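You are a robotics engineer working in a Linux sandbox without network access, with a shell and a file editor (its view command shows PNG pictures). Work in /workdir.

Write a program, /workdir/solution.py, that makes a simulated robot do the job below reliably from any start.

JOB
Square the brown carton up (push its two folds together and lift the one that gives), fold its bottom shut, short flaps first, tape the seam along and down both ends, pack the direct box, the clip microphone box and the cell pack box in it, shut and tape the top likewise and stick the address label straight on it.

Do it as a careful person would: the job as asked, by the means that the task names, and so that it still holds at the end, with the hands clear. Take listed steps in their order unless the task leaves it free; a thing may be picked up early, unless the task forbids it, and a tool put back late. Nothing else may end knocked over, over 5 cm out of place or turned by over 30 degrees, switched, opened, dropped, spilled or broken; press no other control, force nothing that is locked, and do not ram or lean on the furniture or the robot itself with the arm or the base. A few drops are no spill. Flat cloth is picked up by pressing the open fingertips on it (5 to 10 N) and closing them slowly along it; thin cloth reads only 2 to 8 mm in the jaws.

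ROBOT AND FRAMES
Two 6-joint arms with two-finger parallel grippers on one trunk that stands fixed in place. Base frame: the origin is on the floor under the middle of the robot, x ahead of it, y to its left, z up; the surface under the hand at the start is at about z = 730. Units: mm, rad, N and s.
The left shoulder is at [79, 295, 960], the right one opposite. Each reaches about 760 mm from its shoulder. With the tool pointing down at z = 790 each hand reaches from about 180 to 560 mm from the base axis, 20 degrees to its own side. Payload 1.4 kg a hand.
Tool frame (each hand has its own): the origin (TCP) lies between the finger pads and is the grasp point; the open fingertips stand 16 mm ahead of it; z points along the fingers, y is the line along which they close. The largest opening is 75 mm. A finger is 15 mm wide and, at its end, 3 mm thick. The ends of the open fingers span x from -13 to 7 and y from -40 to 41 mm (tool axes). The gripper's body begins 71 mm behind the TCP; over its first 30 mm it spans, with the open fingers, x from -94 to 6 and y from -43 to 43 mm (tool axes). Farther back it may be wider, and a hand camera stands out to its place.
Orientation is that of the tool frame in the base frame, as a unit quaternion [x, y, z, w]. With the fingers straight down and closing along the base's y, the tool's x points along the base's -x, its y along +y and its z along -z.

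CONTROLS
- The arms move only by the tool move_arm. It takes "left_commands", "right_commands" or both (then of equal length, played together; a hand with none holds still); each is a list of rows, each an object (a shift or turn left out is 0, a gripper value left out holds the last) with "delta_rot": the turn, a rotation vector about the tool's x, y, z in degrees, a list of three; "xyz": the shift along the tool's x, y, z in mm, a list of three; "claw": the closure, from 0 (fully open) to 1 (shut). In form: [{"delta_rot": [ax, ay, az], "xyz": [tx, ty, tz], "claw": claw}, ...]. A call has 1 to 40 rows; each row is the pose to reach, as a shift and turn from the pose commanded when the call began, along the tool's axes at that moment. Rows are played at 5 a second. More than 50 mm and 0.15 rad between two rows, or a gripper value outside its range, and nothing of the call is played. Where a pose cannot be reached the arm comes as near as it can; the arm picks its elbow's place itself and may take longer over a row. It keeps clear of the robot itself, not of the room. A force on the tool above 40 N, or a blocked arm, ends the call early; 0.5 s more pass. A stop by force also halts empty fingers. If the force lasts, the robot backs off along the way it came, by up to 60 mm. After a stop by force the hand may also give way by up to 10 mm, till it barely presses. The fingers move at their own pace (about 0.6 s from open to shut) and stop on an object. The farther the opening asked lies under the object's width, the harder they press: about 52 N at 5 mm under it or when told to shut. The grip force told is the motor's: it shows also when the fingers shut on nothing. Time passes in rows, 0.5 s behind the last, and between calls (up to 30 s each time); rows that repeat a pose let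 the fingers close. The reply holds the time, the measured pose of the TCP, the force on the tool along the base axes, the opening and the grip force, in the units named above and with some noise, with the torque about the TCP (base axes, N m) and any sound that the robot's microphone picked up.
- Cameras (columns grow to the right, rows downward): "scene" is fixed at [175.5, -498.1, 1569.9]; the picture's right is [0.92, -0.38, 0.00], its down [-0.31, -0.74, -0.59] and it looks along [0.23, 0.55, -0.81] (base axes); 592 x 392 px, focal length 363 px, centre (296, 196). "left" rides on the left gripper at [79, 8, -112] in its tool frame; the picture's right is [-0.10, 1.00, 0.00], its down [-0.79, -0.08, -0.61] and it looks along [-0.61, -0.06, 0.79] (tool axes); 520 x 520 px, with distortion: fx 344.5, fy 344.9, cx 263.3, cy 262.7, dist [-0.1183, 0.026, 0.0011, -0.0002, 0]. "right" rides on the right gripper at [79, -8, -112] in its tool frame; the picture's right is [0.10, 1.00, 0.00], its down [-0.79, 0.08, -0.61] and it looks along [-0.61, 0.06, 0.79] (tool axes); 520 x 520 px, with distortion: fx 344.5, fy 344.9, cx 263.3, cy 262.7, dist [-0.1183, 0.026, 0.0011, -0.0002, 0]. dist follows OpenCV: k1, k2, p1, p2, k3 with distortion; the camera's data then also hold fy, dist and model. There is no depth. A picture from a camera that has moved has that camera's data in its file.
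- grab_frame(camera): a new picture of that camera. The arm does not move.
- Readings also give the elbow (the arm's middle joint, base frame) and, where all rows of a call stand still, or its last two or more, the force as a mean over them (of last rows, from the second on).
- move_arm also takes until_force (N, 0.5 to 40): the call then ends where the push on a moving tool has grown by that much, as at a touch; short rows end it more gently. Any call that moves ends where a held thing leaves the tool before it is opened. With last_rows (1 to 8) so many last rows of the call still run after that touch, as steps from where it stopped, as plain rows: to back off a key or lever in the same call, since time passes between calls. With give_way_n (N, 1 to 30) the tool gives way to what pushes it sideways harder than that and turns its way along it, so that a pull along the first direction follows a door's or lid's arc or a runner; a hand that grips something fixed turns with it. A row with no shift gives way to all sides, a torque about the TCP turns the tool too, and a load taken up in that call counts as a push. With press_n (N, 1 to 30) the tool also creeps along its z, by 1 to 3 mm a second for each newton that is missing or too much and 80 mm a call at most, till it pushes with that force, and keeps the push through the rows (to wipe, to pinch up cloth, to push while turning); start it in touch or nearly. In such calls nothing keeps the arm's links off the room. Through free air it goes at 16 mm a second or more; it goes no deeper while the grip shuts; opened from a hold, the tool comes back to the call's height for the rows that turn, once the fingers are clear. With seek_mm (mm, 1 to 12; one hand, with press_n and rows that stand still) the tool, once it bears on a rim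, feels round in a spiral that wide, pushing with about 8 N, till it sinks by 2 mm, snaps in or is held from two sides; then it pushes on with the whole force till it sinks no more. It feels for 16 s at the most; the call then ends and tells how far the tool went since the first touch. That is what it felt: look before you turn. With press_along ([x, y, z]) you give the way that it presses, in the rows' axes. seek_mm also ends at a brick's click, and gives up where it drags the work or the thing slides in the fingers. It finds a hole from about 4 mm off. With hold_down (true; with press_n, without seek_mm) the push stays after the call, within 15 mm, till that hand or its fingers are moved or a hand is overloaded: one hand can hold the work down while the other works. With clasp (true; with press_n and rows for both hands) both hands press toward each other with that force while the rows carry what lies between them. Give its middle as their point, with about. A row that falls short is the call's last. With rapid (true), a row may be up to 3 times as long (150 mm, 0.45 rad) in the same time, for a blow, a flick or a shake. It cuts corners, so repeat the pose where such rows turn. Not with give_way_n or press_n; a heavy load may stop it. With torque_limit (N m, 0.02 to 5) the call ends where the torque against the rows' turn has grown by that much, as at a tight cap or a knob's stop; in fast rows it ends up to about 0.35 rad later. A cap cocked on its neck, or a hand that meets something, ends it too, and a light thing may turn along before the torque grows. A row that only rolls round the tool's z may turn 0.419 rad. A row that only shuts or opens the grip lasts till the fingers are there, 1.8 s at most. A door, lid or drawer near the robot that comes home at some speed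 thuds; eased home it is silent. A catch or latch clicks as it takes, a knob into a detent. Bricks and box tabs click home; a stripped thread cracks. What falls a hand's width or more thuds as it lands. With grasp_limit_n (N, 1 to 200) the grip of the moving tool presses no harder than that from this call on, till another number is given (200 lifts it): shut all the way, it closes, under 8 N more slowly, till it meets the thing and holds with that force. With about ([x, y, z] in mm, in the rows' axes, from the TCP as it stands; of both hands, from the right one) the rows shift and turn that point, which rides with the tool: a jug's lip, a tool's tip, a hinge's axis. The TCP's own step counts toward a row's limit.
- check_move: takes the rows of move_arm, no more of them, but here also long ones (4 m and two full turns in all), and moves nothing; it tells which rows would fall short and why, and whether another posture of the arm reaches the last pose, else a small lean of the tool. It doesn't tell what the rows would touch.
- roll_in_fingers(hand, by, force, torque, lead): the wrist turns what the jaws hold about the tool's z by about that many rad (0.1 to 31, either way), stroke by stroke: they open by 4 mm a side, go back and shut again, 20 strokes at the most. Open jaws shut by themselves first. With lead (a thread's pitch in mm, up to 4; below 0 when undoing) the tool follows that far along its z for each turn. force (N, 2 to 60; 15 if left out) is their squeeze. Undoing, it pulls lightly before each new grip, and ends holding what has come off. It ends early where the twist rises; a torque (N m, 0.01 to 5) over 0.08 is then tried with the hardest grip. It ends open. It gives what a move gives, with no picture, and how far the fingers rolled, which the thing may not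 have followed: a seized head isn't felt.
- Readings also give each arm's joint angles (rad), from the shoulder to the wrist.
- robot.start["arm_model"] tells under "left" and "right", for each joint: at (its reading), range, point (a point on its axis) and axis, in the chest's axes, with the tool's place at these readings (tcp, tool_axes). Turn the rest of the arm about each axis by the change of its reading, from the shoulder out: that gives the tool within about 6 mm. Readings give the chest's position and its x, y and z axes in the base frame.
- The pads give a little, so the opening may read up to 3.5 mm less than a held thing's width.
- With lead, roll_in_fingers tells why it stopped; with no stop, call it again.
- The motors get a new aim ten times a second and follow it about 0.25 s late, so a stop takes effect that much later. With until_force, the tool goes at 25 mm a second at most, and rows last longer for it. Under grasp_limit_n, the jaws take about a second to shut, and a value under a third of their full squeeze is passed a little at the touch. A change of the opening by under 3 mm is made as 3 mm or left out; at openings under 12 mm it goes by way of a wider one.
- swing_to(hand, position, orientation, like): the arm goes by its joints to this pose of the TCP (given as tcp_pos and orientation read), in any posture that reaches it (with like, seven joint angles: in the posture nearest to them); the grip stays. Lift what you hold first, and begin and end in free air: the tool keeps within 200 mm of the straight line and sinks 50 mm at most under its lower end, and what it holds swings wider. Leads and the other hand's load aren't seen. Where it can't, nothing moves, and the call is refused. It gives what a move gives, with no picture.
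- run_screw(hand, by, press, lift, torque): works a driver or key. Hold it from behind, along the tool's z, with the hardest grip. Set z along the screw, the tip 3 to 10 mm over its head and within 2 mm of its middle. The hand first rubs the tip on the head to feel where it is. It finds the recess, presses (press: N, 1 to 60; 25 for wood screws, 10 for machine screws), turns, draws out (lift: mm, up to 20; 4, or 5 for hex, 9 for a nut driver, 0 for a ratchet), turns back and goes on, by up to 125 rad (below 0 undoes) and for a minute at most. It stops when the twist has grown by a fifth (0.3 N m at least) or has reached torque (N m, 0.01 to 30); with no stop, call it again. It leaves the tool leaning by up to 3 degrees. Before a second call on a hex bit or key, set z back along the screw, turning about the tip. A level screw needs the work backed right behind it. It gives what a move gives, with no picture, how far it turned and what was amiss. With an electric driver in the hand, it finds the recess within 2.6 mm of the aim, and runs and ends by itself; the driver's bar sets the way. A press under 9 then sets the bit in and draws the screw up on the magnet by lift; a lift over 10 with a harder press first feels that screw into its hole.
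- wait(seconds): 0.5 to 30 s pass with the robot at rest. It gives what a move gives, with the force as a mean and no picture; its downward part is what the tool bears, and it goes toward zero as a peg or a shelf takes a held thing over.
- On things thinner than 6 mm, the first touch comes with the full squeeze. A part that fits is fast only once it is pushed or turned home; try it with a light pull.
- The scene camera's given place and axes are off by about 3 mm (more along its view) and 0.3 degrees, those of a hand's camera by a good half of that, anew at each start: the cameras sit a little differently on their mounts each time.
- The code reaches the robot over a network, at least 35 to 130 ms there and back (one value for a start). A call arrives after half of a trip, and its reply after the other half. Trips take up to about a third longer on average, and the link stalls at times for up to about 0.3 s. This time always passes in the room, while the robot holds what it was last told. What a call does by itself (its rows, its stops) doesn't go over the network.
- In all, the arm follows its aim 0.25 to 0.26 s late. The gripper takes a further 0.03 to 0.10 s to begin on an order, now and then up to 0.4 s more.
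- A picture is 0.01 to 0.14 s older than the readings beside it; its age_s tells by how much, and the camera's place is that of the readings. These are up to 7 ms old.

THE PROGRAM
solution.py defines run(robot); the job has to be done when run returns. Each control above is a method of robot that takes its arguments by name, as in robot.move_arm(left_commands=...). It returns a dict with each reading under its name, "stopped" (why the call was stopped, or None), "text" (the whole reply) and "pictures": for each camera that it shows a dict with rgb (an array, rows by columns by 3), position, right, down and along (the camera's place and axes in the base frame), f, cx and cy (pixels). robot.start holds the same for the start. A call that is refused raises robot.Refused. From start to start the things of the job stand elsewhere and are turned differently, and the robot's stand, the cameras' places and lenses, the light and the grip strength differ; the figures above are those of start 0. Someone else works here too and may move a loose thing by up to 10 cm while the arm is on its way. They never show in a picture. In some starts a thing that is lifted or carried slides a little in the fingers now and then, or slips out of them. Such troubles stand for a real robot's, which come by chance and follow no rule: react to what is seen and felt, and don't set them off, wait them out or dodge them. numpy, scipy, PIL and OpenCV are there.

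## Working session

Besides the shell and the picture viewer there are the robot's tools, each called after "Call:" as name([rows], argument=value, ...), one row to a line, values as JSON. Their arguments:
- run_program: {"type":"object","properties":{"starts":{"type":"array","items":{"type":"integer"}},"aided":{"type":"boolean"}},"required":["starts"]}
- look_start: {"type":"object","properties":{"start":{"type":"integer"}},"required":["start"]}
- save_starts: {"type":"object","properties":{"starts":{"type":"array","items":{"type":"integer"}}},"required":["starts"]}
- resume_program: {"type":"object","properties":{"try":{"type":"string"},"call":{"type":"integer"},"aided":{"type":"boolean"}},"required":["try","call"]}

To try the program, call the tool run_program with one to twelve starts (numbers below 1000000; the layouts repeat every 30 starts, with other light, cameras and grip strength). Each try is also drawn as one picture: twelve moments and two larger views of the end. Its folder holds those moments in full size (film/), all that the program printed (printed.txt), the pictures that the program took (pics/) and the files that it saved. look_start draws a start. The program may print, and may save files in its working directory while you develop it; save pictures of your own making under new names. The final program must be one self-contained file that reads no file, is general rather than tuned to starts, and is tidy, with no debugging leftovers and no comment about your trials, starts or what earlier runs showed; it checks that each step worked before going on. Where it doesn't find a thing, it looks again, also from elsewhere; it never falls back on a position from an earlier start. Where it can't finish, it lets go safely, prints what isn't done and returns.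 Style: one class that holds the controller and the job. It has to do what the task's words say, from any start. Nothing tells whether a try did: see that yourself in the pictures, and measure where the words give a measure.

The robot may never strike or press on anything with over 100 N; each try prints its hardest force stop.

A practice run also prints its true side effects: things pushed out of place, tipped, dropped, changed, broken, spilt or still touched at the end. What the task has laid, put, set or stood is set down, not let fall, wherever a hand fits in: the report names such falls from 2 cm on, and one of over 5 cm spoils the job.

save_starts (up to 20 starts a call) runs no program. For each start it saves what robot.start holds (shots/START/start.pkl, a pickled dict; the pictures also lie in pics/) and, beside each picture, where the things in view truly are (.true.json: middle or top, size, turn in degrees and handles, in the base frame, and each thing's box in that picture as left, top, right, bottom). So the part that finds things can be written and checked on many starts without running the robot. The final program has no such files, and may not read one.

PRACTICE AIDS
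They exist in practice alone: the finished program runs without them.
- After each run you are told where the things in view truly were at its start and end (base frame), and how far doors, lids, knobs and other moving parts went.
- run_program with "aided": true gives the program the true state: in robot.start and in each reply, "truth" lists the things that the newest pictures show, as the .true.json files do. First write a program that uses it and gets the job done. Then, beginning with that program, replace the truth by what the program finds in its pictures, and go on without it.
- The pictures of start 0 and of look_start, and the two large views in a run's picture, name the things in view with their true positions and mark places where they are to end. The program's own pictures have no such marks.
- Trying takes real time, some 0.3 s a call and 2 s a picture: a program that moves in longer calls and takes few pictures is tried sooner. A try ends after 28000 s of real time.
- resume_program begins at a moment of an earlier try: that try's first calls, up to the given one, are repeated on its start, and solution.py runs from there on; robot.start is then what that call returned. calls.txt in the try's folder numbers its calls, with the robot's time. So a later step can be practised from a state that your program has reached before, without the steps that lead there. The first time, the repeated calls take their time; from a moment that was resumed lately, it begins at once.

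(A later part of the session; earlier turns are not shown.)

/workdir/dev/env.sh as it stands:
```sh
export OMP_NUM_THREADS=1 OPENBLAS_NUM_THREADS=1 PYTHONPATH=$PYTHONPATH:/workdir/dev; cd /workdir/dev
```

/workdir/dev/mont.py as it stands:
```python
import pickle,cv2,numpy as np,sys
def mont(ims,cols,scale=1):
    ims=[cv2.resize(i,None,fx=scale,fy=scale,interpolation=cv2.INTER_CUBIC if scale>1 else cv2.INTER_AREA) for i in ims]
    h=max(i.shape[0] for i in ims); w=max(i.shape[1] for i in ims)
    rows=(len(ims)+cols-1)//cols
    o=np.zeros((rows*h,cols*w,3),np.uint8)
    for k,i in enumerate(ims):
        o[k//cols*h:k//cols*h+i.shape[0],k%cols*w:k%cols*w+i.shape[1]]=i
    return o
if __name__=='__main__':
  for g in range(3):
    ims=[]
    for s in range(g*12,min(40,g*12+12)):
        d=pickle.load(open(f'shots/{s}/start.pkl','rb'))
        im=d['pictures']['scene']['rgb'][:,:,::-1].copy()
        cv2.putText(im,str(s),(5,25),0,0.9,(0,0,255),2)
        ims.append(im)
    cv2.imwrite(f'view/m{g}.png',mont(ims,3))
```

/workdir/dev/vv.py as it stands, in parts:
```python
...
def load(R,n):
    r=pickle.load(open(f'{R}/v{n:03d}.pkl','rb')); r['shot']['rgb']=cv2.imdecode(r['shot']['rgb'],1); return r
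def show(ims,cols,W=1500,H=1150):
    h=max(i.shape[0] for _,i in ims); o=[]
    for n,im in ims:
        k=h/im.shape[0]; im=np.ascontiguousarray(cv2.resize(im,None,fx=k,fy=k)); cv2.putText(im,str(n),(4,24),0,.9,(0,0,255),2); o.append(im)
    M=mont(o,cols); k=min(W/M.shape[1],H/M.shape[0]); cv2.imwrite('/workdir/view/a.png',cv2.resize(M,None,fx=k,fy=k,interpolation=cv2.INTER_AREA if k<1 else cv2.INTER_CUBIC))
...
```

```bash
cd /workdir; cat src/g_tape.py src/h_pack.py
```

```text
    # ----------------------------------------------------------------------------------------------- taping

    def gun_aim(self, y, z, raised, force=(0, 0)):
        """The right hand's aim for the roller at a place beside the middle of the carton's top, pressing along y and z."""
        (c, Y), gun = self.frame(), self.things['gun']
        pose = gun_at(c, Y, vec(2, y, z) + self.trim, raised)
        return self.bearing_load('right', compose(pose, invert(gun.grip)), (pose[0] + pose[1] @ ROLLER, Y @ vec(0, *force)))

    def roll(self, *stages):
        """Leads the roller from place to place, and trims its aim by what it misses where it does not press."""
        (c, Y), gun = self.frame(), self.things['gun']
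        for y, z, raised, *force in stages:
            self.move({'right': self.gun_aim(y, z, raised, force or (0, 0))}, step=8, hold=1)
            miss = vec(2, y, z + 54) - (gun.p + gun.R @ ROLLER - c) @ Y
            self.trim = self.trim + np.clip(0.6 * miss, -6, 6) * (vec(0, *(force or (0, 0))) == 0)

    def check_gun(self):
        """Makes sure that the gun has not slid far in the fingers."""
        self.check_grip('right')
        p, R = compose(self.things['gun'].grip, GUN_WORK)
        if np.linalg.norm(p) > 22 or angle_between(np.eye(3), R) > 14:
            raise RuntimeError('the gun has slid in the hand')

    def hold_flaps(self):
        """Presses both long flaps shut with the left hand."""
        pose, _, width = on_both_flaps(*self.frame(), 45, 25)
        self.approach('carton', lambda: {'left': on_both_flaps(*self.frame(), 45, 25)[0]}, {'left': width})
        way, widths = [], []
        for angle in np.linspace(45, 90, 10):
            pose, point, width = on_both_flaps(*self.frame(), angle)
            way.append(self.pushing('left', pose, (point, -np.interp(angle, (45, 90), (0, 10)) * UP)))
            widths.append(width)
        self.move({'left': way}, step=12, width={'left': widths}, hold=2)
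        self.set_flaps(self.open_end() + 2, 90)
        if (self.spot('left', (6, 0, 16)) - point)[2] > 9:
            raise RuntimeError('the long flaps do not shut')

    def lay_tape(self):
        """Rolls the tape up the right wall, along the seam and down the left wall, and cuts it."""
        (c, Y), sounds = self.frame(), len(self.sounds)
        with self.keeping('left'):
            self.move({'right': self.gun_aim(-140, -50, 80)}, hold=2)
            self.check_gun()
            self.roll((-130, -50, 80), (-122, -50, 80), *[(-116, z, 80, 5, 0) for z in (-50, -25, -4)])
            if not self.heard('rip', sounds):
                raise RuntimeError('the tape does not take on the carton')
            self.roll((-116, -2, 80, 1, 0), (-116, 8, 80), (-106, 20, 80), (-86, 18, 76), (-86, 18, 76))
            self.check_gun()
            self.roll((-86, 12, 75, 1, -2), (-84, 12, 75, 1, -5), (-80, 12, 73, 1, -7), (-60, 12, 70, 1, -7),
                      (-40, 12, 70, 1, -7))
        with self.keeping('right'):
            self.move({'left': shifted(self.aimed('left'), Y @ vec(0, 15, 50))}, step=8)
            self.move({'left': shifted(self.aimed('left'), Y @ vec(0, 100, 30))})
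            self.travel('left', self.resting('left'), 0)
            self.roll(*[(y, 12, np.interp(y, (-40, 75), (70, 3)), 1, -7) for y in (-10, 20, 50, 75, 88)])
            self.travel('left', over_the_gun(c, Y, 55))
            self.move({'left': over_the_gun(c, Y, 8)})
            self.move({'left': self.pushing('left', over_the_gun(c, Y, 2), (c + Y @ vec(10, -45, 54), -12 * UP))},
                      step=5, hold=1)
            self.check_gun()
            self.roll((94, 13, 3, 1, 0), (108, 14, 3, 1, 0), (119, 6, 3), (120, -12, 3))
            sounds = len(self.sounds)
            self.roll((116, -12, 3, -2, 0), *[(116, z, 3, -5, 0) for z in (-14, -25, -40, -55)], (119, -55, 3))
            laid = self.heard('rip', sounds)
            self.move({'left': over_the_gun(c, Y, 55)}, step=15)
            self.rest('left')
        for y in (126, 145, 170, 195, 220, 240, 260):
            if not self.heard('snap', sounds):
                self.roll((y, -55, np.interp(y, (120, 170), (10, 45))))
        if not (laid and self.heard('snap', sounds)):
            raise RuntimeError('the tape is not laid to its end and cut')

    def tape(self):
        """Tapes the folded end of the carton and puts the gun down again."""
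        end = self.open_end()
        self.rest('left')
        self.look('gun')
        self.ready_gun()
        gun = self.take('right', 'gun', GUN_WORK, 22, 200)
        self.trim = np.zeros(3)
        self.travel('right', self.gun_aim(-190, -20, 75), hold=3)
        self.check_gun()
        with self.keeping('right'):
            self.hold_flaps()
        self.lay_tape()
        self.taped.append(end)
        self.set_flaps(end, 90)
        self.set_down('right', gun.origin)

    def shut(self):
        """Folds and tapes the end of the carton that points up, short flaps first."""
        end = self.open_end()
        if end not in self.taped:
            if self.things['carton'].shape[end:end + 2].min() < 75:
                self.fold_short_flaps()
            self.bring('tape')
            if self.things['carton'].shape[end + 2:end + 4].min() < 40:
                self.fold_long_flaps()
            self.tape()
        bend = np.zeros(9)
        bend[end + 2:end + 4] = 10
        if self.look('carton', bend).shape[end + 2:end + 4].min() < 72:
            self.taped.remove(end)
            raise RuntimeError('the tape does not hold the flaps')
        self.set_flaps(end + 2, 90)

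    # ---------------------------------------------------------------------------------------------- packing

    def in_carton(self, name):
        """Whether the left hand's camera sees a box's colour in the open carton."""
        c, Y = self.frame()
        self.travel('left', shifted(self.packing_pose('direct box', c, Y, 185)[0], 20 * UP), hold=2)
        view = self.picture('left')
        opening = np.zeros_like(view.hidden)
        paint(opening, view, corners(part(c + 47 * UP, (66, 96, 1), Y)))
        shown = tint(view, self.things[name].colour)[0][opening > view.hidden]
        return shown.mean() > 0.02

    def pack_box(self, name):
        box = self.things[name]
        grips, girth = self.packing_grips(box), 2 * box.parts[0].half[1]
        if self.grip_ease('left', box, grips, girth + 20).argmax():
            box.R = box.R @ rz(180)
        box = self.take('left', name, grips[0], girth, 18)

        def at(up):
            pose, place = self.packing_pose(name, *self.frame(), up)
            return place[0] - pose[1] @ box.grip[0], pose[1]

        self.approach('carton', lambda: {'left': self.bearing_load('left', at(185))}, {})
        self.check_grip('left')
        self.move({'left': [self.bearing_load('left', at(up)) for up in (140, 95)]})
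        self.move({'left': self.bearing_load('left', at(14))}, step=15, hold=2)
        self.move({'left': at(6)}, step=5, hold=1)
        self.grip('left', girth + 6)
        self.packed.append(name)
        box.holder = None
        box.p, box.R = self.packing_pose(name, *self.frame(), 0)[1][0], self.frame()[1] @ rz(90)
        self.move({'left': at(35)}, step=15)
        if name == 'direct box':
            self.nudge(box)
        self.move({'left': [at(up) for up in (95, 140, 185)]}, hold=1)
        if not self.in_carton(name):
            self.packed.remove(name)
            self.mislaid.add(name)
            raise RuntimeError(f'the {name} is not in the carton')

    def nudge(self, box):
        """Pushes the first box against the near wall of the carton."""
        c, Y = self.frame()

        def at(x, up, lean):
            return tip_at(c + Y @ vec(x, -5, up - 45), Y @ ry(lean) @ rx(-3) @ rz(-90) @ DOWN)

        self.grip('left', 0)
        self.move({'left': [at(28, 52, -10), at(28, 25, -10), at(-17, 25, 6)]}, step=10, hold=1)
        self.move({'left': at(0, 50, 0)}, step=15)
        box.p = level(c + Y @ vec(-44, PACKING[box.name][0][1], 0), box.p[2])

    def pack(self):
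        if not self.packed and self.things['carton'].shape[TOP:TOP + 2].min() > -15:
            self.review()
            self.park_boxes()
            self.bring('pack')
        if self.things['carton'].shape[TOP:TOP + 2].max() > -15:
            self.bend_flaps_out()
        for name in BOXES:
            if name not in self.packed:
                self.pack_box(name)

    # -------------------------------------------------------------------------------------------- labelling

    def label_pick(self, hold, depth, up):
        """The left tool's pose with its fingertips so far in from the free end of the label on the feeder."""
        feeder = self.things['feeder']
        end = LABEL_ON_FEEDER - vec(0, LABEL[0].half[1] - depth, -up)
        return tip_at(feeder.p + feeder.R @ end, feeder.R @ rz(180) @ label_axes(*hold))

    def label_lay(self, hold, y, up):
        c, Y = self.frame()
        return tip_at(c + Y @ vec(LABEL_ASIDE, y, 53 + up), Y @ label_axes(60, *hold[1:]))

    def label_hold(self):
        """The ease of the best way to pinch the label, and its pitch, skew and flip."""
        plans = []
        for hold in itertools.product((72, 80, 64, 56), range(-45, 46, 15), (0, 1)):
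            pick = self.ease('left', [self.label_pick(hold, *at) for at in ((-25, 20), (13, 0), (-10, 80))], 26, ['feeder'])
            lay = self.ease('left', [self.label_lay(hold, *at) for at in ((31, 12), (30, 90), (80, 40))], 10, ['carton', *BOXES])
            ease = min(pick.min(), lay.min())
            plans.append((min(ease, 15) - 0.06 * abs(hold[1]) - 0.15 * abs(hold[0] - 72), ease, hold))
        return max(plans)[1:]

    def dab(self, y, force, up=0):
        """The right hand's aim for pressing on the label."""
        c, Y = self.frame()
        point = c + Y @ vec(LABEL_ASIDE, y, 53 + up)
        return self.pushing('right', tip_at(point, Y @ ry(-10) @ rx(30) @ DOWN), (point, -force * UP))

    def label_on_feeder(self, cameras):
        views, R = [self.picture(camera) for camera in cameras], self.things['feeder'].R
        return self.label_share(views, R) - self.label_share(views, R @ rz(180)) > 0.45

    def pick_label(self):
        """Pinches the free end of the label and draws it off the feeder."""
        hold = self.hold = self.label_hold()[1]
        self.approach('feeder', lambda: {'left': self.label_pick(hold, -30, 25)}, {'left': 26})
        if not self.label_on_feeder(['scene', 'left']):
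            raise RuntimeError('there is no label on the feeder')
        self.move({'left': self.label_pick(hold, -15, 0)}, hold=1)
        lead = self.settle('left', self.label_pick(hold, -15, 0))
        self.move({'left': shifted(self.label_pick(hold, 13, 0), lead)}, step=6, hold=2)
        self.grip('left', 0, grasp_limit_n=200)
        self.move({'left': [self.label_pick(hold, *at) for at in ((13, 15), (10, 45), (0, 70), (-10, 100))]}, step=5)
        label = self.things['label'] = new_thing('label', 'pale', LABEL, 0)
        pinch = tip_at(np.zeros(3), label_axes(90, *hold[1:]))
        label.holder, label.grip = 'left', compose(invert(pinch), (vec(0, -32, 0), np.eye(3)))

    def lay_label(self):
        """Lays the label along the seam, and pins it with the right hand while the left one lets go."""
        def at(y, up, lead=0):
            return shifted(self.label_lay(self.hold, y, up), lead)

        self.approach('carton', lambda: {'left': at(30, 90)}, {})
        if self.label_on_feeder(['scene']):
            del self.things['label']
            raise RuntimeError('the label has stayed on the feeder')
        self.move({'left': at(31, 60)}, hold=1)
        lead = self.settle('left', at(31, 60))
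        self.move({'left': at(31, 12, lead)}, step=5, hold=1)
        del self.things['label']
        self.labelled = True
        with self.keeping('left'):
            self.travel('right', self.dab(-60, 0, 60), 0)
        self.move({'right': self.dab(-25, 0, 12)})
        self.move({'right': self.dab(-25, 5)}, step=4, hold=2)
        self.move({'left': at(31, 14, lead)}, width={'left': 10}, hold=3)
        self.move({'left': [at(42, 14, lead), at(70, 20, lead), at(90, 60, lead)]}, step=5)
        with self.keeping('right'):
            self.rest('left')
        self.move({'right': self.dab(-25, 0, 20)}, step=10)

    def label_on_carton(self):
        """The place and skew of the label on the carton's top, or None if there is none."""
        c, Y = self.frame()
        x, y = np.meshgrid(np.arange(-68.0, 69), np.arange(-98.0, 99))
        top = c + np.dstack([x, y, 0 * x + 53]) @ Y.T
        shown = np.array([self.shown(view, 'pale', top) for view in self.views_around(c + 53 * UP)])
        pale = (np.nansum(shown, 0) > 0.5 * np.isfinite(shown).sum(0)).astype(np.uint8)
        patches = cv2.findContours(cv2.morphologyEx(pale, cv2.MORPH_OPEN, np.ones((3, 3))), cv2.RETR_EXTERNAL,
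                                   cv2.CHAIN_APPROX_SIMPLE)[0]
        patch = max(map(cv2.convexHull, patches), key=cv2.contourArea, default=None)
        if patch is None or cv2.contourArea(patch) < 2500:
            return None
        middle, _, angle = cv2.minAreaRect(patch)
        return vec(*middle) - (68, 98), wrap(angle, 90)

    def label(self):
        """Sticks the label on the carton and presses it down along its length."""
        self.rest('right')
        if not self.labelled:
            if not self.load('left'):
                self.pick_label()
            self.lay_label()
        self.travel('right', self.dab(0, 0, 25), 0)
        for y in (0, 20, 38):
            self.move({'right': self.dab(y, 0, 20)})
            self.move({'right': self.dab(y, 5)}, step=5, hold=2)
            self.move({'right': self.dab(y, 0, 20)}, step=10)
        self.rest('right')
        found = self.label_on_carton()
        if found is None:
            self.labelled = False
            raise RuntimeError('the label is not on the carton')
        print(f'The label is {abs(found[1]):.0f} degrees off the line of the seam.')
```

```bash
cd /workdir; cat src/c_vision.py
```

```text
    # --------------------------------------------------------------------------------------------- seeing

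    def picture(self, camera):
        return self.view_of(camera, self.robot.grab_frame(camera=camera)['pictures'][camera])

    def view_of(self, camera, shot):
        """A picture without distortion, balanced on the grey of the table, and all that tells where it was taken."""
        rgb, f, c = shot['rgb'], vec(shot['f'], shot.get('fy', shot['f'])), vec(shot['cx'], shot['cy'])
        if 'dist' in shot:
            rgb = cv2.undistort(rgb, np.array([[f[0], 0, c[0]], [0, f[1], c[1]], [0, 0, 1]]), vec(*shot['dist']))
        given = vec(*shot['position']), np.array([shot['right'], shot['down'], shot['along']]).T
        view = SimpleNamespace(camera=camera, f=f, c=c, given=given, tints={}, hidden=np.zeros(rgb.shape[:2], np.uint8),
                               joints={hand: self.joints(hand) for hand in HANDS},
                               widths={hand: self.reply[hand + '_width'] for hand in HANDS})
        self.place_camera(view)
        self.mask_robot(view)
        rgb = cv2.GaussianBlur(rgb.astype(np.float32), (0, 0), 0.6)
        rows, columns = np.nonzero(view.hidden[::4, ::4] == 0)
        rays = np.c_[(4 * np.c_[columns, rows] - c) / f, np.ones(len(rows))] @ view.R.T
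        ground = view.p + rays * (view.p[2] - TABLE) / np.maximum(-rays[:, 2:], 1e-3)
        pixels = rgb[4 * rows, 4 * columns] + 1
        weight = np.where((np.abs(ground[:, :2] - (450, -100)) < (220, 520)).all(1), 1, 0.05) * (pixels.min(1) > 55)
        grey = np.ones(3)
        for limit in (0.25, 0.15, 0.08):
            neutral = weight * ((pixels / grey).min(1) > (1 - limit) * (pixels / grey).max(1)) + 1e-9
            grey = np.average(pixels, 0, neutral)
        view.hsv = cv2.cvtColor((rgb / grey).astype(np.float32), cv2.COLOR_RGB2HSV)
        return view

    def place_camera(self, view):
        error, pose = self.error[view.camera][-6:], view.given
        if view.camera in HANDS:
            q = view.joints[view.camera]
            pose = compose(self.forward(view.camera, q)[1:], compose(invert(chain(view.camera, q)[2:]), pose))
        view.p, view.R = compose(pose, (error[3:], turn(error[:3])))

    def mask_robot(self, view):
        view.hidden[:] = 0
        for hand in HANDS:
            q, half = view.joints[hand], view.widths[hand] / 2
            balls = self.balls(hand, q, 2 * half, load=None)
            _, p, R = self.forward(hand, q)
            for side in (-1, 1):
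                finger = [(x, side * y, z) for xs, ys, z in (((7, -10), (half - 1, half + 5), 17),
                                                             ((7, -94), (half - 1, half + 40), -62))
                          for x in xs for y in ys]
                paint(view.hidden, view, p + np.array(finger) @ R.T)
            if hand == view.camera:
                view.hidden[int(view.c[1] + 0.3 * view.f[1]):] = 1
                balls = balls[:9]
            depth = (balls[:, :3] - view.p) @ view.R[:, 2]
            for ball, distance in zip(balls[depth > 30], depth[depth > 30]):
                centre = project(view, ball[:3])
                if np.abs(centre - view.c).max() < 900:
                    radius = (ball[3] + 8) * view.f[0] / distance * np.linalg.norm(ball[:3] - view.p) / distance
                    cv2.circle(view.hidden, tuple(int(v) for v in centre), int(radius), 1, -1)
        view.hidden[:] = cv2.dilate(view.hidden, np.ones((7, 7), np.uint8))

    def evidence(self, view, thing):
        """The thing's colour in a picture; NaN where the robot or a nearer thing is in the way."""
        hidden = np.zeros_like(view.hidden)
        distance = np.linalg.norm(thing.p - view.p)
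        for other in self.things.values():
            for piece in parts_of(other, hidden=True) if other.name != thing.name else []:
                points = corners(piece)
                nearer = np.linalg.norm(piece.centre - view.p) < distance and points[:, 2].max() > thing.p[2]
                if nearer or thing.name == 'table':
                    paint(hidden, view, points)
        hidden = cv2.dilate(hidden, np.ones((3, 3), np.uint8)) | view.hidden
        return np.where(hidden, np.nan, tint(view, thing.colour)[0]).astype(np.float32)

    def search(self, thing, views, low, high, yaws, step):
        """Puts a thing on the table where the pictures best show it, within a range of x, y and added yaw."""
        pieces = parts_of(thing)
        spacing = np.sqrt(sum(np.prod(np.sort(2 * piece.half)[1:]) for piece in pieces) / 70)
        inside = np.vstack([lattice(piece, spacing, 4) for piece in pieces]) - thing.p
        hull = cv2.convexHull(inside[:, :2].astype(np.float32))[:, 0]
        rim = np.vstack([np.linspace(a, b, 2 + int(np.linalg.norm(a - b) / spacing))[1:]
                         + unit(b - a)[::-1] * (1, -1) * (10 + step) for a, b in zip(hull, np.roll(hull, -1, 0))])
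        probes = np.vstack([inside, np.c_[rim, np.full(len(rim), TABLE - thing.p[2])]])
        shares = [self.evidence(view, thing) for view in views]

        def mean_share(points):
            values = np.array([sample(share, project(view, points)) for view, share in zip(views, shares)])
            return np.nansum(values, 0), np.isfinite(values).sum(0)

        places = np.array([(x, y, thing.p[2]) for x in np.arange(low[0], high[0] + 1, step)
                           for y in np.arange(low[1], high[1] + 1, step)])
        taken = self.obstacles(('table', 'leaflet', thing.name))
        free = gaps(np.c_[places, np.full(len(places), 12)][:, None], taken) > 0
        places = places[free] if free.any() and thing.name in BOXES else places
        total, count = mean_share(places[:, None] + inside[::len(inside) // 12 + 1])
        places = places[np.argsort(-total.sum(1) / (count.sum(1) + 3))[:500]]
        scores = []
        for yaw in yaws:
            total, count = mean_share(places[:, None] + probes @ rz(yaw).T)
            inner, outer = slice(len(inside)), slice(len(inside), None)
            scores.append(total[:, inner].sum(1) / (count[:, inner].sum(1) + 0.15 * len(inside))
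                          - 0.6 * (total[:, outer].sum(1) + 1) / (count[:, outer].sum(1) + 3))
        yaw, place = np.unravel_index(np.argmax(scores), np.shape(scores))
        thing.p, thing.R = places[place], rz(yaws[yaw]) @ thing.R
        return np.max(scores)

    def stand(self, thing):
        """Lowers or lifts a thing onto the table."""
        thing.p = thing.p + (TABLE - points_of(thing)[:, 2].min()) * UP

    def fit(self, things, views, reaches, bend=None, calibrate=False, spread=(40, 40, 0, 0, 0, 15)):
        """Moves things till their outlines lie on the edges in the pictures, which are sought within each reach.

        spread tells how far a thing may shift and turn: along the base's axes, or those of the tool that holds it.
        bend tells the same of the carton's angles. With calibrate the errors of arms and cameras are fitted too.
        Each thing is told the share of its visible outline that matches, and the doubt that is left of its pose.
        """
        before = [copy.copy(thing) for thing in things]
        bend = np.zeros(9) if bend is None else np.asarray(bend, float)
        spreads = [np.r_[spread, bend if thing.shape is not None else []] for thing in things]
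        spreads += [ARM_SPREAD, ARM_SPREAD, SCENE_SPREAD] if calibrate else []
        cuts, sigma = np.cumsum([len(s) for s in spreads])[:-1], np.concatenate(spreads)
        x, free = np.zeros(len(sigma)), np.flatnonzero(sigma)
        if calibrate:
            x[cuts[-3]:] = np.concatenate([self.error[camera] for camera in HANDS + ('scene',)]) / sigma[cuts[-3]:]

        def adopt(values):
            values = np.split(values * sigma, cuts)
            for thing, old, change in zip(things, before, values):
                axes = self.pose(thing.holder)[1] if thing.holder else np.eye(3)
                thing.p, thing.R = old.p + axes @ change[:3], turn(axes @ np.radians(change[3:6])) @ old.R
                if thing.shape is not None:
                    thing.shape = old.shape + change[6:]
                    self.stand(thing)
            if calibrate:
                self.error = dict(zip(HANDS + ('scene',), values[-3:]))
                for view in views:
                    self.place_camera(view)

        def misses(values):
            adopt(values)
            points = [points_of(thing) for thing in things]
            return np.concatenate([np.zeros(0)] + [
                ((project(view, points[k][a] * (1 - share) + points[k][b] * share) - target) * normal).sum(1)
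                for k, view, a, b, share, target, normal in matches])

        for reach in reaches:
            matches, visible = [], np.zeros(len(things))
            for (k, thing), view in itertools.product(enumerate(things), views):
                a, b, share, pixel, normal = outline(view, thing, 4 if view.camera == 'scene' else 8)
                if len(a):
                    colour = self.evidence(view, thing)
                    visible[k] += np.isfinite(sample(colour, pixel - 2 * normal) + sample(colour, pixel + 2 * normal)).sum()
                    zoom = np.clip(view.f[0] / np.linalg.norm(thing.p - view.p), 1, 2.5)
                    offset = edge_offsets(colour, tint(view, thing.colour)[1], pixel, normal,
                                          int(reach * zoom) if view.camera in HANDS else max(3, reach // 3))
                    target, good = pixel + offset[:, None] * normal, np.isfinite(offset)
                    matches.append((k, view, a[good], b[good], share[good], target[good], normal[good] / zoom))
            miss = misses(x)
            slope = np.array([misses(x + 0.01 * np.eye(len(x))[i]) - miss for i in free]).T / 0.01
            change = np.zeros(len(free))
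            for scale in np.geomspace(reach / 1.5, max(0.8, reach / 8), 8):
                weighted = slope.T / (1 + ((miss + slope @ change) / scale) ** 2) ** 2 / max(2, reach / 3) ** 2
                information = weighted @ slope + np.eye(len(free))
                change = -np.linalg.solve(information, weighted @ miss + x[free])
            x[free] += change
            miss = misses(x)
        owner = np.concatenate([np.zeros(0)] + [np.full(len(match[2]), match[0]) for match in matches])
        doubt = np.zeros(len(x))
        doubt[free] = np.sqrt(np.diag(np.linalg.inv(information))) * sigma[free]
        for k, (thing, own) in enumerate(zip(things, np.split(doubt, cuts))):
            thing.match = (np.abs(miss[owner == k]) < (3 if thing.holder else 2)).sum() / (visible[k] + 3)
            thing.doubt = np.linalg.norm(own[:6])
            if thing.holder:
                thing.grip = compose(invert(self.pose(thing.holder)), (thing.p, thing.R))

    def fit_best(self, thing, views, starts, **options):
        """Fits a thing from each of some poses, and keeps the fit that matches best."""
        fits = []
        for p, R in starts:
            fits.append(copy.copy(thing))
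            fits[-1].p, fits[-1].R = p, R
            self.fit(fits[-1:], views, (18, 9, 4), **options)
        vars(thing).update(vars(max(fits, key=lambda fitted: fitted.match)))

    def slot_side(self, views):
        """Above 0 if the flat carton's upper flaps part on the side where they should."""
        carton, darkness = self.things['carton'], np.zeros(2)
        for view, (k, x) in itertools.product(views, enumerate((30, -30))):
            strip = np.array([[(x + dx, 6, z) for dx in range(-12, 13, 2)] for z in (-110, -90, -70, 70, 90, 110)])
            value = np.where(view.hidden, np.nan, view.hsv[..., 2]).astype(np.float32)
            value = sample(value, project(view, carton.p + strip @ carton.R.T))
            darkness[k] += np.nansum(np.maximum(0.85 - value.min(1) / np.median(value, 1), 0))
        return darkness[0] - darkness[1]

    def recognise(self, views):
        """Finds all things in the survey's pictures, and with them the errors of the arms and cameras."""
        scene = [view for view in views if view.camera == 'scene']
        carton = new_thing('carton', 'brown', [], 0, np.r_[2.0, np.zeros(8)])
        carton.R = ON_ITS_FRONT
        self.stand(carton)
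        wanted = [(carton, 180, 10, 15), (new_thing('gun', 'gun', GUN, 29, extra=GUN_NOSE), 360, 10, 12)]
        wanted += [(new_thing(name, colour, [part((0, 0, 0), size / 2)], size[2] / 2), 180, 15, 8)
                   for name, (colour, size) in BOXES.items()]

        def find(thing, period, turn_step, step, pictures, least):
            if self.search(thing, pictures, (200, -750), (900, 480), np.arange(0, period, turn_step), step) > least:
                self.things[thing.name] = thing

        self.things, self.unseen = {}, []
        for entry in wanted:
            find(*entry, scene, 0.45)
        if 'carton' not in self.things:
            find(*wanted[0], views, 0)
        self.fit(list(self.things.values()), scene, (24, 12, 6))
        self.fit(list(self.things.values()), views, (48, 36, 24, 12), calibrate=True, spread=(5, 5, 0, 0, 0, 3))
        for view in views:
            self.mask_robot(view)
        for entry in wanted:
            if entry[0].name not in self.things or entry[0].match < 0.55:
                find(*entry, views, 0.2)
        if self.slot_side(views) < 0:
            carton.R = rz(180) @ carton.R
        self.fit(list(self.things.values()), views, (12, 6, 4, 3), calibrate=True)
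        self.find_fittings(views)

    def find_fittings(self, views):
        """Finds the feeder with the side on which the label leaves it, the leaflet and the table's near left corner."""
        feeder = self.things['feeder'] = new_thing('feeder', 'dark', FEEDER, 37.5, extra=FEEDER_LIP)
        self.search(feeder, views, (250, -600), (950, 500), np.arange(0, 90, 10), 12)
        self.fit_best(feeder, views, [(feeder.p, rz(yaw) @ feeder.R) for yaw in (0, 30, 60)])
        feeder.R = max((rz(yaw) @ feeder.R for yaw in range(0, 360, 90)), key=lambda R: self.label_share(views, R))
        self.fit([feeder], views, (9, 6, 4))
        leaflet = new_thing('leaflet', 'print', LEAFLET, 133, extra=LEAFLET_STAND)
        self.search(leaflet, views, (600, -600), (1050, 200), np.arange(-32, 33, 8), 25)
        self.search(leaflet, views, leaflet.p - 30, leaflet.p + 30, np.arange(-6, 7, 2), 6)
        self.things['leaflet'] = leaflet
        self.table = new_thing('table', 'pale', [part((250, -450, 0), (250, 450, 0.1))], 0)
        self.search(self.table, views, (100, 200), (450, 750), np.arange(-24, 25, 4), 20)
        self.fit([self.table], views, (36, 18, 9, 4))
        self.unseen = [part(self.table.p + self.table.R @ vec(780, 0, 0), (100, 1500, 900), self.table.R)]

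    def shown(self, view, colour, points):
        """How much a picture has a colour at some points; NaN where the robot is in the way."""
        return sample(np.where(view.hidden, np.nan, tint(view, colour)[0]).astype(np.float32), project(view, points))

    def label_share(self, views, R):
        """How pale the place is where the label lies on a feeder that has these axes."""
        points = self.things['feeder'].p + (lattice(LABEL[0], 8, 6) + LABEL_ON_FEEDER) @ R.T
        points = points[np.linalg.norm(points - self.things['feeder'].p, axis=1) < 68]
        values = np.array([self.shown(view, 'pale', points) for view in views])
        return np.nansum(values) / (np.isfinite(values).sum() + 1)

    def mount(self, hand):
        """Pose of a hand's camera in its tool frame."""
        shot = self.robot.start['pictures'][hand]
        axes = np.array([shot['right'], shot['down'], shot['along']]).T
        return compose(invert(chain(hand, self.joints(hand))[2:]), (vec(*shot['position']), axes))

    def viewpoints(self, hand, target, near, far, count=600):
        """Free postures from which a hand's camera sees a point beside its fingers."""
        place, axes = self.mounts[hand]
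        heading, pitch, lean, roll, distance = self.random.uniform(
            (-35, -10, -35, -90, near), (35, 85, 35, 90, far), (count, 5)).T
        R = rz(bearing(target - SHOULDER[hand]) + heading) @ ry(-pitch) @ rx(lean) @ rz(roll) @ DOWN
        ray = R @ axes @ unit(vec(0, -0.36, 1))
        q = self.inverse(hand, (target - ray * distance[:, None] - R @ place, R))
        q = q[(slack(q) > 0.08) & (ray[:, 2] < -0.45)]
        return q[(self.clearance(hand, q) > 28) & (self.apart(hand, q) > 70)] if len(q) else q

    def survey_views(self):
        """Pictures of the whole table from postures that differ as much as possible."""
        targets = {'left': [(400, 350), (600, 200), (400, 150), (620, 0), (450, 0), (350, -100), (500, -150),
                            (400, -200), (450, -80)],
                   'right': [(420, -520), (520, -450), (680, -300), (400, -350), (330, -220), (520, -220),
                             (420, -150), (660, -80), (450, -30)]}
        self.rest(*HANDS)
        views = [self.picture('scene')]
        for hand in HANDS:
            used = [self.aim[hand]]
            for x, y in targets[hand]:
                q = self.viewpoints(hand, vec(x, y, TABLE), 280, 450)
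                if len(q):
                    novelty = np.linalg.norm((q[:, None] - used) * vec(0.3, 1, 1, 1, 1.5, 0.6), axis=-1).min(1)
                    used.append(q[novelty.argmax()])
                    self.travel(hand, used[-1], hold=3)
                    views.append(self.picture(hand))
            views.append(self.picture('scene'))
            self.rest(hand)
        return views

    def survey(self):
        """Looks the table over, once more if a thing is missing."""
        views = []
        for _ in range(2):
            views += self.survey_views()
            self.recognise(views)
            missing = [name for name in ('carton', 'gun', 'feeder', *BOXES)
                       if name not in self.things or self.things[name].match < 0.35]
            if not missing:
                return
        raise RuntimeError('not found: ' + ', '.join(missing))

    def cameras_on(self, thing):
        """The cameras that have a thing before them."""
        cameras = ['scene']
        for hand in HANDS:
            place, axes = compose(self.pose(hand), self.mounts[hand])
            local = (points_of(thing) - place) @ axes
            if ((np.abs(local[:, :2]).max(1) < 0.75 * local[:, 2]) & (local[:, 1] < 0.25 * local[:, 2])).mean() > 0.2:
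                cameras.append(hand)
        return cameras

    def place(self, thing, views, bend=None, around=130, doubt=3.5):
        """Fits a thing where it was or, failing that, around there; leaves it as it was if it isn't seen well."""
        old = copy.copy(thing)
        if bend is None and thing.shape is not None and thing.shape[SHEAR] > 20:
            bend = [2.5] + [1.5] * 8
        self.fit([thing], views, (18, 9, 4), bend)
        if thing.match < 0.6:
            near = copy.copy(thing)
            vars(thing).update(vars(old))
            span = 180 if around > 200 and thing.name == 'gun' else 90 if around > 200 or thing.name in BOXES else 40
            self.search(thing, views, old.p - around, old.p + around, np.arange(-span, span + 1, 10), 9)
            self.fit([thing], views, (18, 9, 4), bend)
            if thing.match < near.match + 0.1:
                vars(thing).update(vars(near))
        if thing.match > 0.42 and thing.doubt < doubt:
            return True
        vars(thing).update(vars(old))
        return False

    def glance(self, name, bend=None):
        """Looks for a thing without moving; tells whether it was seen."""
        thing = self.things[name]
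        return self.place(thing, [self.picture(camera) for camera in self.cameras_on(thing)], bend)

    def close_view(self, hand, target):
        """A picture of a point by a hand's camera, from the nearest posture that has it in view; or none."""
        q = self.viewpoints(hand, target, 230, 420)
        if not len(q) or self.load(hand):
            return []
        self.travel(hand, q[np.linalg.norm(q - self.aim[hand], axis=1).argmin()], hold=3)
        return [self.picture(hand)]

    def views_around(self, target):
        """Pictures of a point by both hands, and by the scene camera with the arms out of the way."""
        views = []
        for hand in HANDS:
            views += self.close_view(hand, target)
            self.rest(hand)
        return views + [self.picture('scene')]

    def look(self, name, bend=None):
        """Finds where a thing is now, from other places and farther around if a glance won't do."""
        thing = self.things[name]
        if self.glance(name, bend):
            return thing
        for around in (130, 400):
            if self.place(thing, self.views_around(thing.p), bend, around):
                return thing
        raise RuntimeError(f'the {name} is not to be seen')

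    def review(self):
        """Checks in a picture of the scene whether things have been moved."""
        views = [self.picture('scene')]
        for name, thing in self.things.items():
            if name not in ('leaflet', *self.packed) and not thing.holder:
                old = copy.copy(thing)
                seen = self.place(thing, views, doubt=10) and thing.match > 0.55
                if not seen or np.linalg.norm(points_of(thing) - points_of(old), axis=1).mean() < 12:
                    vars(thing).update(vars(old))

    def best_guess(self, guesses, views, bend=None, least=0.5):
        """Seeks each guess at how a thing lies, and gives the index of the best one if it is good; the first counts more."""
        worth = [guess.match if self.place(guess, views, bend, 260) else 0 for guess in guesses]
        worth[0] *= 1.15
        if max(worth) < least:
            raise RuntimeError(f'the {guesses[0].name} is not to be seen')
        return np.argmax(worth)

    def find_carton(self):
        """Finds the carton after a mishap, in which it may have tipped over or sprung open or shut."""
        carton, (c, Y) = self.things['carton'], self.frame()
        if self.glance('carton') and carton.match > 0.75:
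            return
        ways = [(self.turns, carton.shape)]
        if self.turns == LYING:
            ways += [(LYING, np.r_[shear, np.zeros(8)]) for shear in (2, 25, 55, 90)]
        if carton.shape[SHEAR] > 75 and not self.packed:
            ways += [(turns, carton.shape) for turns in (self.turns - 1, self.turns + 1) if LYING <= turns <= UPRIGHT]
        guesses = [self.posed_carton(turns, c, Y, shape) for turns, shape in ways]
        best = self.best_guess(guesses, self.views_around(c), [8] + [6] * 8)
        self.turns, self.things['carton'] = ways[best][0], guesses[best]

    def find_fallen(self, name):
        """Finds a thing that has left the hand; a box may lie on another side now, aslant, or in the carton."""
        thing = self.things[name]
        guesses = [copy.copy(thing)]
        if name in BOXES:
            half = thing.parts[0].half[[0, 2, 1]]
            guesses.append(new_thing(name, thing.colour, [part((0, 0, 0), half)], half[2]))
            guesses[1].p, guesses[1].R = level(thing.p, guesses[1].p[2]), thing.R
            if self.turns == UPRIGHT and self.in_carton(name):
                self.packed.append(name)
                return
        views = self.views_around(thing.p)
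        thing = self.things[name] = guesses[self.best_guess(guesses, views, least=0.4)]
        aslant = copy.copy(thing)
        self.fit([aslant], views, (12, 9, 6, 4), spread=(10, 10, 6, 8, 8, 8))
        if aslant.match > thing.match + 0.08:
            self.things[name] = aslant

    def approach(self, name, poses, width, bend=None):
        """Takes the hands to poses by a thing, and again if it then shows that the thing has been moved."""
        for _ in range(4):
            before = points_of(self.things[name])
            for hand, pose in poses().items():
                self.travel(hand, pose, width.get(hand), hold=2)
            if not self.glance(name, bend) or np.abs(points_of(self.things[name]) - before).mean() < 6:
                return
        raise RuntimeError(f'the {name} does not stay in its place')
```

```bash
cd /workdir; grep -n EXTRA runs/082_start*/log.txt | cut -c1-330; echo; sed -n 8,22p runs/082_start43/log.txt | cut -c1-330;  sed -n 96,114p runs/082_start43/log.txt | cut -c1-330
```

```text
runs/082_start62/log.txt:62:[572] EXTRA {'right hand out of reach, approached as far as the arm can': 'row 1 (row 1: the arm would meet the other arm; short by 6.0 mm and 0.0 rad)'} ['f', 'lay_tape', 'roll', 'roll', 'move']
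runs/082_start62/log.txt:70:[637] EXTRA {'left hand out of reach, approached as far as the arm can': "row 9 (row 9: the arm would meet the robot's body; short by 25.0 mm and 0.07 rad)"} ['f', 'tip_by_clasp', 'clasp', 'move_both', 'move']
runs/082_start62/log.txt:71:[638] EXTRA {'left hand out of reach, approached as far as the arm can': "row 2 (row 2: the arm would meet the robot's body; short by 9.0 mm and 0.0 rad)"} ['f', 'tip_by_clasp', 'clasp', 'move_both', 'move']
runs/082_start62/log.txt:72:[644] EXTRA {'left hand out of reach, approached as far as the arm can': 'row 13 (row 13: joint 4 at its end (1 is at the shoulder); short by 6.0 mm and 0.122 rad)'} ['turn_to', 'f', 'tip_by_clasp', 'move_both', 'move']
runs/082_start62/log.txt:73:[648] EXTRA {'left hand out of reach, approached as far as the arm can': 'row 3 (row 3: joint 4 at its end (1 is at the shoulder); short by 8.0 mm and 0.017 rad)'} ['turn_to', 'f', 'tip_by_clasp', 'move_both', 'move']
runs/082_start62/log.txt:76:[649] EXTRA {'left hand out of reach, approached as far as the arm can': 'row 1 (row 1: joint 4 at its end (1 is at the shoulder); short by 39.0 mm and 0.07 rad)'} ['f', 'tip_by_flap', 'rest', 'travel', 'follow']

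[151]  grip clip m v30 m0.98 d2.4 by(0 0 0) 0deg (412 86 778) e(-2 2 0)
[151] set_down left (530 260 746)
[153]  grip clip m v31 m0.98 d2.4 by(0 0 0) 0deg (530 260 779) e(2 0 0)
[159] take left cell pack box
[162]  see cell p s34,l35 ok m0.95 d1.4 (608 43 744) e(7 -2 -0) -0 tilt0
[164] STOP stopped in row 3 (left hand): the force on the tool passed its limit at 40 N (the readings are from after the stop); the commanded pose is now the mea ['park_boxes', 'transfer', 'f', 'take', 'move']
[166] TROUBLE a move was stopped: stopped in row 3 (left hand): the force on the tool passed its limit at 40 N (the readings are from after the stop); the commanded pose is now the measured one ['prepare', 'park_boxes', 'transfer', 'f', 'take', 'move', 'play']
Trying to make room: a move was stopped: stopped in row 3 (left hand): the force on the tool passed its limit at 40 N (the readings are from after the stop); the commanded pose is now the measured one.
[166] recover
[176]  see carton s37 ok m0.97 d1.6 (488 -293 736) y-6 s2
[176]  see carton s38 ok m0.97 d1.6 (488 -292 736) y-6 s2
[176]  see cell p s38 ok m0.86 d6.0 (598 46 744) e(-3 0 -0) 0 tilt0
[176] take left cell pack box
[185]  see cell p s39,l40 ok m0.96 d1.0 (597 48 744) e(-4 2 -0) 0 tilt0
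[194]  grip cell p v41 m0.91 d2.9 by(0 0 0) 0deg (597 49 773) e(-2 2 2)
[697]  see carton s125,l126,r127 ok m0.66 d0.7 (453 -125 804) y0 s88 e(-3 2 0)(0 0 0) a88 b90/90/90/90 t1/0/0/1
[697] tip_by_flap (440 -122 730)
[708]  see carton s128,r129 ok m0.81 d1.1 (451 -125 804) y-0 s88 e(-4 1 0)(0 0 0) a88 b?/?/90/90 t1/0/0/1
[731]  see carton s130 ok m0.97 d1.8 (440 -117 784) y-1 s89
[731] == 5 pack the boxes cpu38
[731]  see carton s131 ok m0.96 d1.8 (440 -117 784) y-1 s89
[731]  see carton s132 ok m0.96 d1.8 (440 -117 784) y-1 s89
[731] slide (426 39 730)
[744]  see carton s133,l134,r135 ok m0.86 d0.9 (438 -117 783) y-2 s86 e(-7 2 1)(0 0 -1) a88 b90/90/?/90 t1/0/-1/1
[755]  see carton s136,l137,r138 ok m0.85 d0.8 (434 43 783) y2 s90 e(-3 3 1)(0 0 1) a88 b90/90/?/90 t1/0/-1/1
[755] bend_flaps_out
[762]  see carton s139,l140,r141 ok m0.68 d1.0 (431 42 783) y2 s89 e(-6 2 1)(0 0 1) a88 b90/90/?/90 t1/0/-1/1
[777]  see carton s142,l143 ok m0.72 d1.1 (431 43 783) y1 s88 e(-5 2 1)(0 0 1) a88 b90/?/90/90 t-37/-36/-1/1
[777] pack_box direct box
[777] take left direct box
[785] STOP stopped in row 3 (left hand): the force on the tool passed its limit at 55 N (the readings are from after the stop); the commanded pose is now the mea ['f', 'pack_box', 'f', 'take', 'move']
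[786] TROUBLE a move was stopped: stopped in row 3 (left hand): the force on the tool passed its limit at 55 N (the readings are from after the stop); the commanded pose is now the measured one ['pack', 'f', 'pack_box', 'f', 'take', 'move', 'play']
[786] end cpu45 {'tape': '(440 -122 -1)', 'pack': '(426 39 0)', 'square': '(438 -160 -6)'}
{'centre': [721.0, -46.0, 805.0], 'yaw': -90.0, 'tilt': 0, 'foot_top_z': [804.0, 806.0]}
```

```bash
cd /workdir; sed -n '/def play/,/def posture/p' src/b_motion.py; cat dev/vv.py; sed -n '/^def slack/,/^def /p;/^def hand_balls/,/^def /p;/^PLATFORM/,/^[A-Z]/p' src/a_*.py | head -70; grep -n "^LOWER\|^UPPER\|^STIFF\|^SHOULDER\|^BOXES" -A1 src/a_*.py
```

```text
    def play(self, postures, width=None, hold=0, **options):
        """Plays equally long lists of postures; a width is one opening or one for each posture."""
        count = len(next(iter(postures.values())))
        width = {hand: np.broadcast_to(opening, count) for hand, opening in (width or {}).items()}
        rows, last = [], dict(self.aim)
        for k in list(range(count)) + [count - 1] * hold:
            pieces = 1
            while True:
                cut = {hand: np.linspace(last[hand], postures[hand][k], pieces + 1) for hand in postures}
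                poses = [list(zip(*chain(hand, cut[hand])[2:])) for hand in cut]
                if all(steps_between(a, b, 45, 0.14) == 1 for line in poses for a, b in zip(line, line[1:])):
                    break
                pieces += 1
            rows += [(k, {hand: cut[hand][i + 1] for hand in cut}) for i in range(pieces)]
            last = rows[-1][1]
        for first in range(0, len(rows), 40):
            batch, commands = rows[first:first + 40], {}
            for hand in postures:
                origin = invert(chain(hand, self.aim[hand])[2:])
                commands[hand + '_commands'] = []
                for k, posture in batch:
                    p, R = compose(origin, chain(hand, posture[hand])[2:])
                    row = {'xyz': p.tolist(), 'delta_rot': np.degrees(turn_between(np.eye(3), R)).tolist()}
                    if hand in width:
                        self.width[hand] = float(np.clip(width[hand][k], 0, WIDEST))
                        row['claw'] = 1 - self.width[hand] / WIDEST
                    commands[hand + '_commands'].append(row)
            stopped = self.call('move_arm', **commands, **options)['stopped']
            self.aim.update(batch[-1][1])
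            if stopped:
                for hand in HANDS:
                    self.anchor(hand)
                raise RuntimeError(f'a move was stopped: {stopped}')

    def posture(self, hand, pose):
#!/usr/bin/env python3
# vv.py run cols scale n n n... : montage of saved views
import sys,glob,pickle,cv2,numpy as np
sys.path.insert(0,'/workdir/dev')
from mont import mont
def load(R,n):
    r=pickle.load(open(f'{R}/v{n:03d}.pkl','rb')); r['shot']['rgb']=cv2.imdecode(r['shot']['rgb'],1); return r
def show(ims,cols,W=1500,H=1150):
    h=max(i.shape[0] for _,i in ims); o=[]
    for n,im in ims:
        k=h/im.shape[0]; im=np.ascontiguousarray(cv2.resize(im,None,fx=k,fy=k)); cv2.putText(im,str(n),(4,24),0,.9,(0,0,255),2); o.append(im)
    M=mont(o,cols); k=min(W/M.shape[1],H/M.shape[0]); cv2.imwrite('/workdir/view/a.png',cv2.resize(M,None,fx=k,fy=k,interpolation=cv2.INTER_AREA if k<1 else cv2.INTER_CUBIC))
if __name__=='__main__':
    R=glob.glob('/workdir/runs/'+sys.argv[1])[0]; N=[int(a) for a in sys.argv[3:]] or range(1,len(glob.glob(R+'/v*.pkl'))+1)
    show([(n,load(R,n)['shot']['rgb'][:,:,::-1]) for n in N],int(sys.argv[2]))
def slack(q):
    """How far a posture, or each of a stack, is from the nearest joint limit; -1 beyond reach."""
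    return np.nan_to_num(np.minimum(q - LOWER, UPPER - q).min(-1), nan=-1.0)


def hand_balls(hand, width):
def hand_balls(hand, width):
    """Balls that cover the fingers, the gripper and its camera, in the tool frame."""
    balls = [beads((x, -24, -88), (x, 24, -88), 24, 2) for x in (-72, -44, -16)]
    balls += [beads((-44, 0, -118), WRIST, 42, 3), beads((15, 0, -112), (50, 0, -112), 14, 2),
              [[79, 8 * SIDE[hand], -112, 22]]]
    for side, (along, count) in itertools.product((-1, 1), ((0, 2), (.12, 2), (.27, 3), (.5, 3), (.8, 3))):
        radius = max(3, 1.5 + 17 * along)
        y, z = side * (width / 2 + 1.5 + 17 * along), 13 - 81 * along
        balls.append(beads((6 - radius, y, z), (radius - 10 - 85 * along, y, z), radius, count))
    return np.vstack(balls)


# ----------------------------------------------------------------------------------------------- things

def part(centre, half, R=np.eye(3), sides=4):
PLATFORM = [part((-135, 0, 426), (300, 440, 426)), part((0, 0, 1200), (80, 70, 500))]
TABLE_TOP = part((700, 0, TABLE - 200), (900, 1500, 200))
src/a_geometry.py:118:SHOULDER = {hand: vec(60, 300 * SIDE[hand], 960) for hand in HANDS}
src/a_geometry.py-119-WIDEST = 75.0
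--
src/a_geometry.py:121:LOWER = vec(-2.58, -1.53, 0.36, -1.535, 0.2, -2.058)
src/a_geometry.py:122:UPPER = vec(3.01, 2.05, 3.05, 1.535, 2.94, 2.058)
src/a_geometry.py:123:STIFFNESS = vec(300, 300, 300, 13, 13.3, 10)
src/a_geometry.py-124-BENDING = vec(0, 1.3, 1.6, 3.7, 3.9, 6) / 1000
--
src/a_geometry.py:237:BOXES = {'direct box': ('orange', vec(98, 47, 35)),
src/a_geometry.py-238-         'clip microphone box': ('purple', vec(109, 44, 32)),
```

```bash
. /workdir/dev/env.sh; python3 - <<'E'
from vv import *
R='/workdir/runs/082_start43'; R2='/workdir/runs/082_start62'
import os
N=len(glob.glob(R+'/v*.pkl'))
print(N)
ims=[(f'43:{n}',load(R,n)['shot']['rgb'][:,:,::-1]) for n in (35,142,N)]+[(f'62:{n}',load(R2,n)['shot']['rgb'][:,:,::-1]) for n in (107,109,113)]
show(ims,3,1400,900)
E
ls /workdir/runs/082_start43/film; sed -n 1,60p off.py | cut -c1-220
```

```text
146
00_0s.png
01_118s.png
02_203s.png
03_358s.png
04_449s.png
05_495s.png
06_591s.png
07_670s.png
08_681s.png
09_731s.png
10_762s.png
11_787s.png
# offline helpers: load the source and saved views
import sys,glob,pickle,cv2,numpy as np,time,copy
sys.path.insert(0,'/workdir/dev')
from vv import load,show
exec(compile(''.join(open(f).read() for f in sorted(glob.glob('/workdir/src/*.py'))),'/workdir/job_all.py','exec'))
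open('/workdir/job_all.py','w').write(''.join(open(f).read() for f in sorted(glob.glob('/workdir/src/*.py'))))
np.set_printoptions(suppress=True,linewidth=200,precision=1)
def packer(R):
    class Rb: start=pickle.load(open(sorted(glob.glob(R+'/start.pkl') or glob.glob('/workdir/runs/*_'+R.split('_')[-1]+'/start.pkl'))[-1],'rb'))
    return Packer(Rb)
def views(P,R,N):
    V=[];T={}
    for n in N:
        r=load(R,n); P.reply=r['reply']; v=P.view_of(r['camera'],r['shot']); v.n=n; v.rec=r; V.append(v); T.update(r['truth'])
    return V,T
def draw(P,v,things=None,colour=None):
    im=cv2.cvtColor(v.hsv,cv2.COLOR_HSV2BGR); im=np.clip(im*170,0,255)
    if colour: im=.3*im+tint(v,colour)[0][...,None]*170
    im[v.hidden>0]=im[v.hidden>0]*.6+(60,0,0); im=cv2.resize(im.astype('u1'),None,fx=2,fy=2)
    for t in (things if things is not None else list(P.things.values())+([P.table] if P.table else [])):
        for p in outline(v,t,4)[3]: cv2.circle(im,tuple(int(a) for a in (p*2+.5)*8),8,(0,0,255),-1,shift=3)
    return im
NAMES={'gun':'blue tape gun','feeder':'label feeder','leaflet':'carton leaflet',**{n:n for n in BOXES}}
def carton_truth(T):
    a=90
    for n,f in(('left wall',lambda v:v),('right wall',lambda v:v),('back wall',lambda v:180-v)):
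        if 'brown carton '+n in T: a=f(T['brown carton '+n]['now'])
    e=vec(-cos(a),sin(a),0); W={'front':-70*e,'back':70*e,'left':vec(100,0,0),'right':vec(-100,0,0)}; M=[];Q=[]
    for w,m in W.items():
        t=T.get('brown carton' if w=='front' else f'brown carton {w} wall')
        if t: M.append(m+{'front':vec(0,-2,0),'back':vec(0,2,0),'left':2*np.cross(e,UP),'right':-2*np.cross(e,UP)}[w]); Q.append(t['centre'])
        for end,sg in(('top',1),('bottom',-1)):
            t=T.get(f'brown carton {w} {end} flap')
            if t: M.append(m+{'front':vec(0,-2,0),'back':vec(0,2,0),'left':2*np.cross(e,UP),'right':-2*np.cross(e,UP)}[w]+vec(0,0,sg*(51 if w in('front','back') else 47))); Q.append(t['pivot'])
    M=np.array(M);Q=np.array(Q,float)
    if len(M)<3: return None
    R=Rotation.align_vectors(Q-Q.mean(0),M-M.mean(0))[0].as_matrix(); return Q.mean(0)-R@M.mean(0),R,a
def state(R,K):
    P=packer(R); vars(P).update(pickle.load(open(f'{R}/ck_{K}.pkl','rb'))['state']); return P
def surveyed(n):
    R=f'/workdir/runs/S_start{n}'; P=packer(R); P.error,P.things,P.table,T=pickle.load(open(R+'/survey.pkl','rb')); P.unseen=[part(P.table.p+P.table.R@vec(780,0,0),(100,1500,900),P.table.R)]
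    P.aim={h:P.resting(h) for h in HANDS}; return P
def eases(P,st,x,y,a):
    keys,cartons=P.rehearsal(st,vec(x,y,TABLE),rz(a))
    return f'{x} {y} {a} '+' '.join(h[0]+','.join(f'{min(e,30):.0f}'.replace('30','.').replace('-100','X') for e in P.ease(h,poses,w,('table','carton','gun',*BOXES),l)) for h,poses,w,l in keys)+f" T{P.on_table(vec(x,y,0)
```

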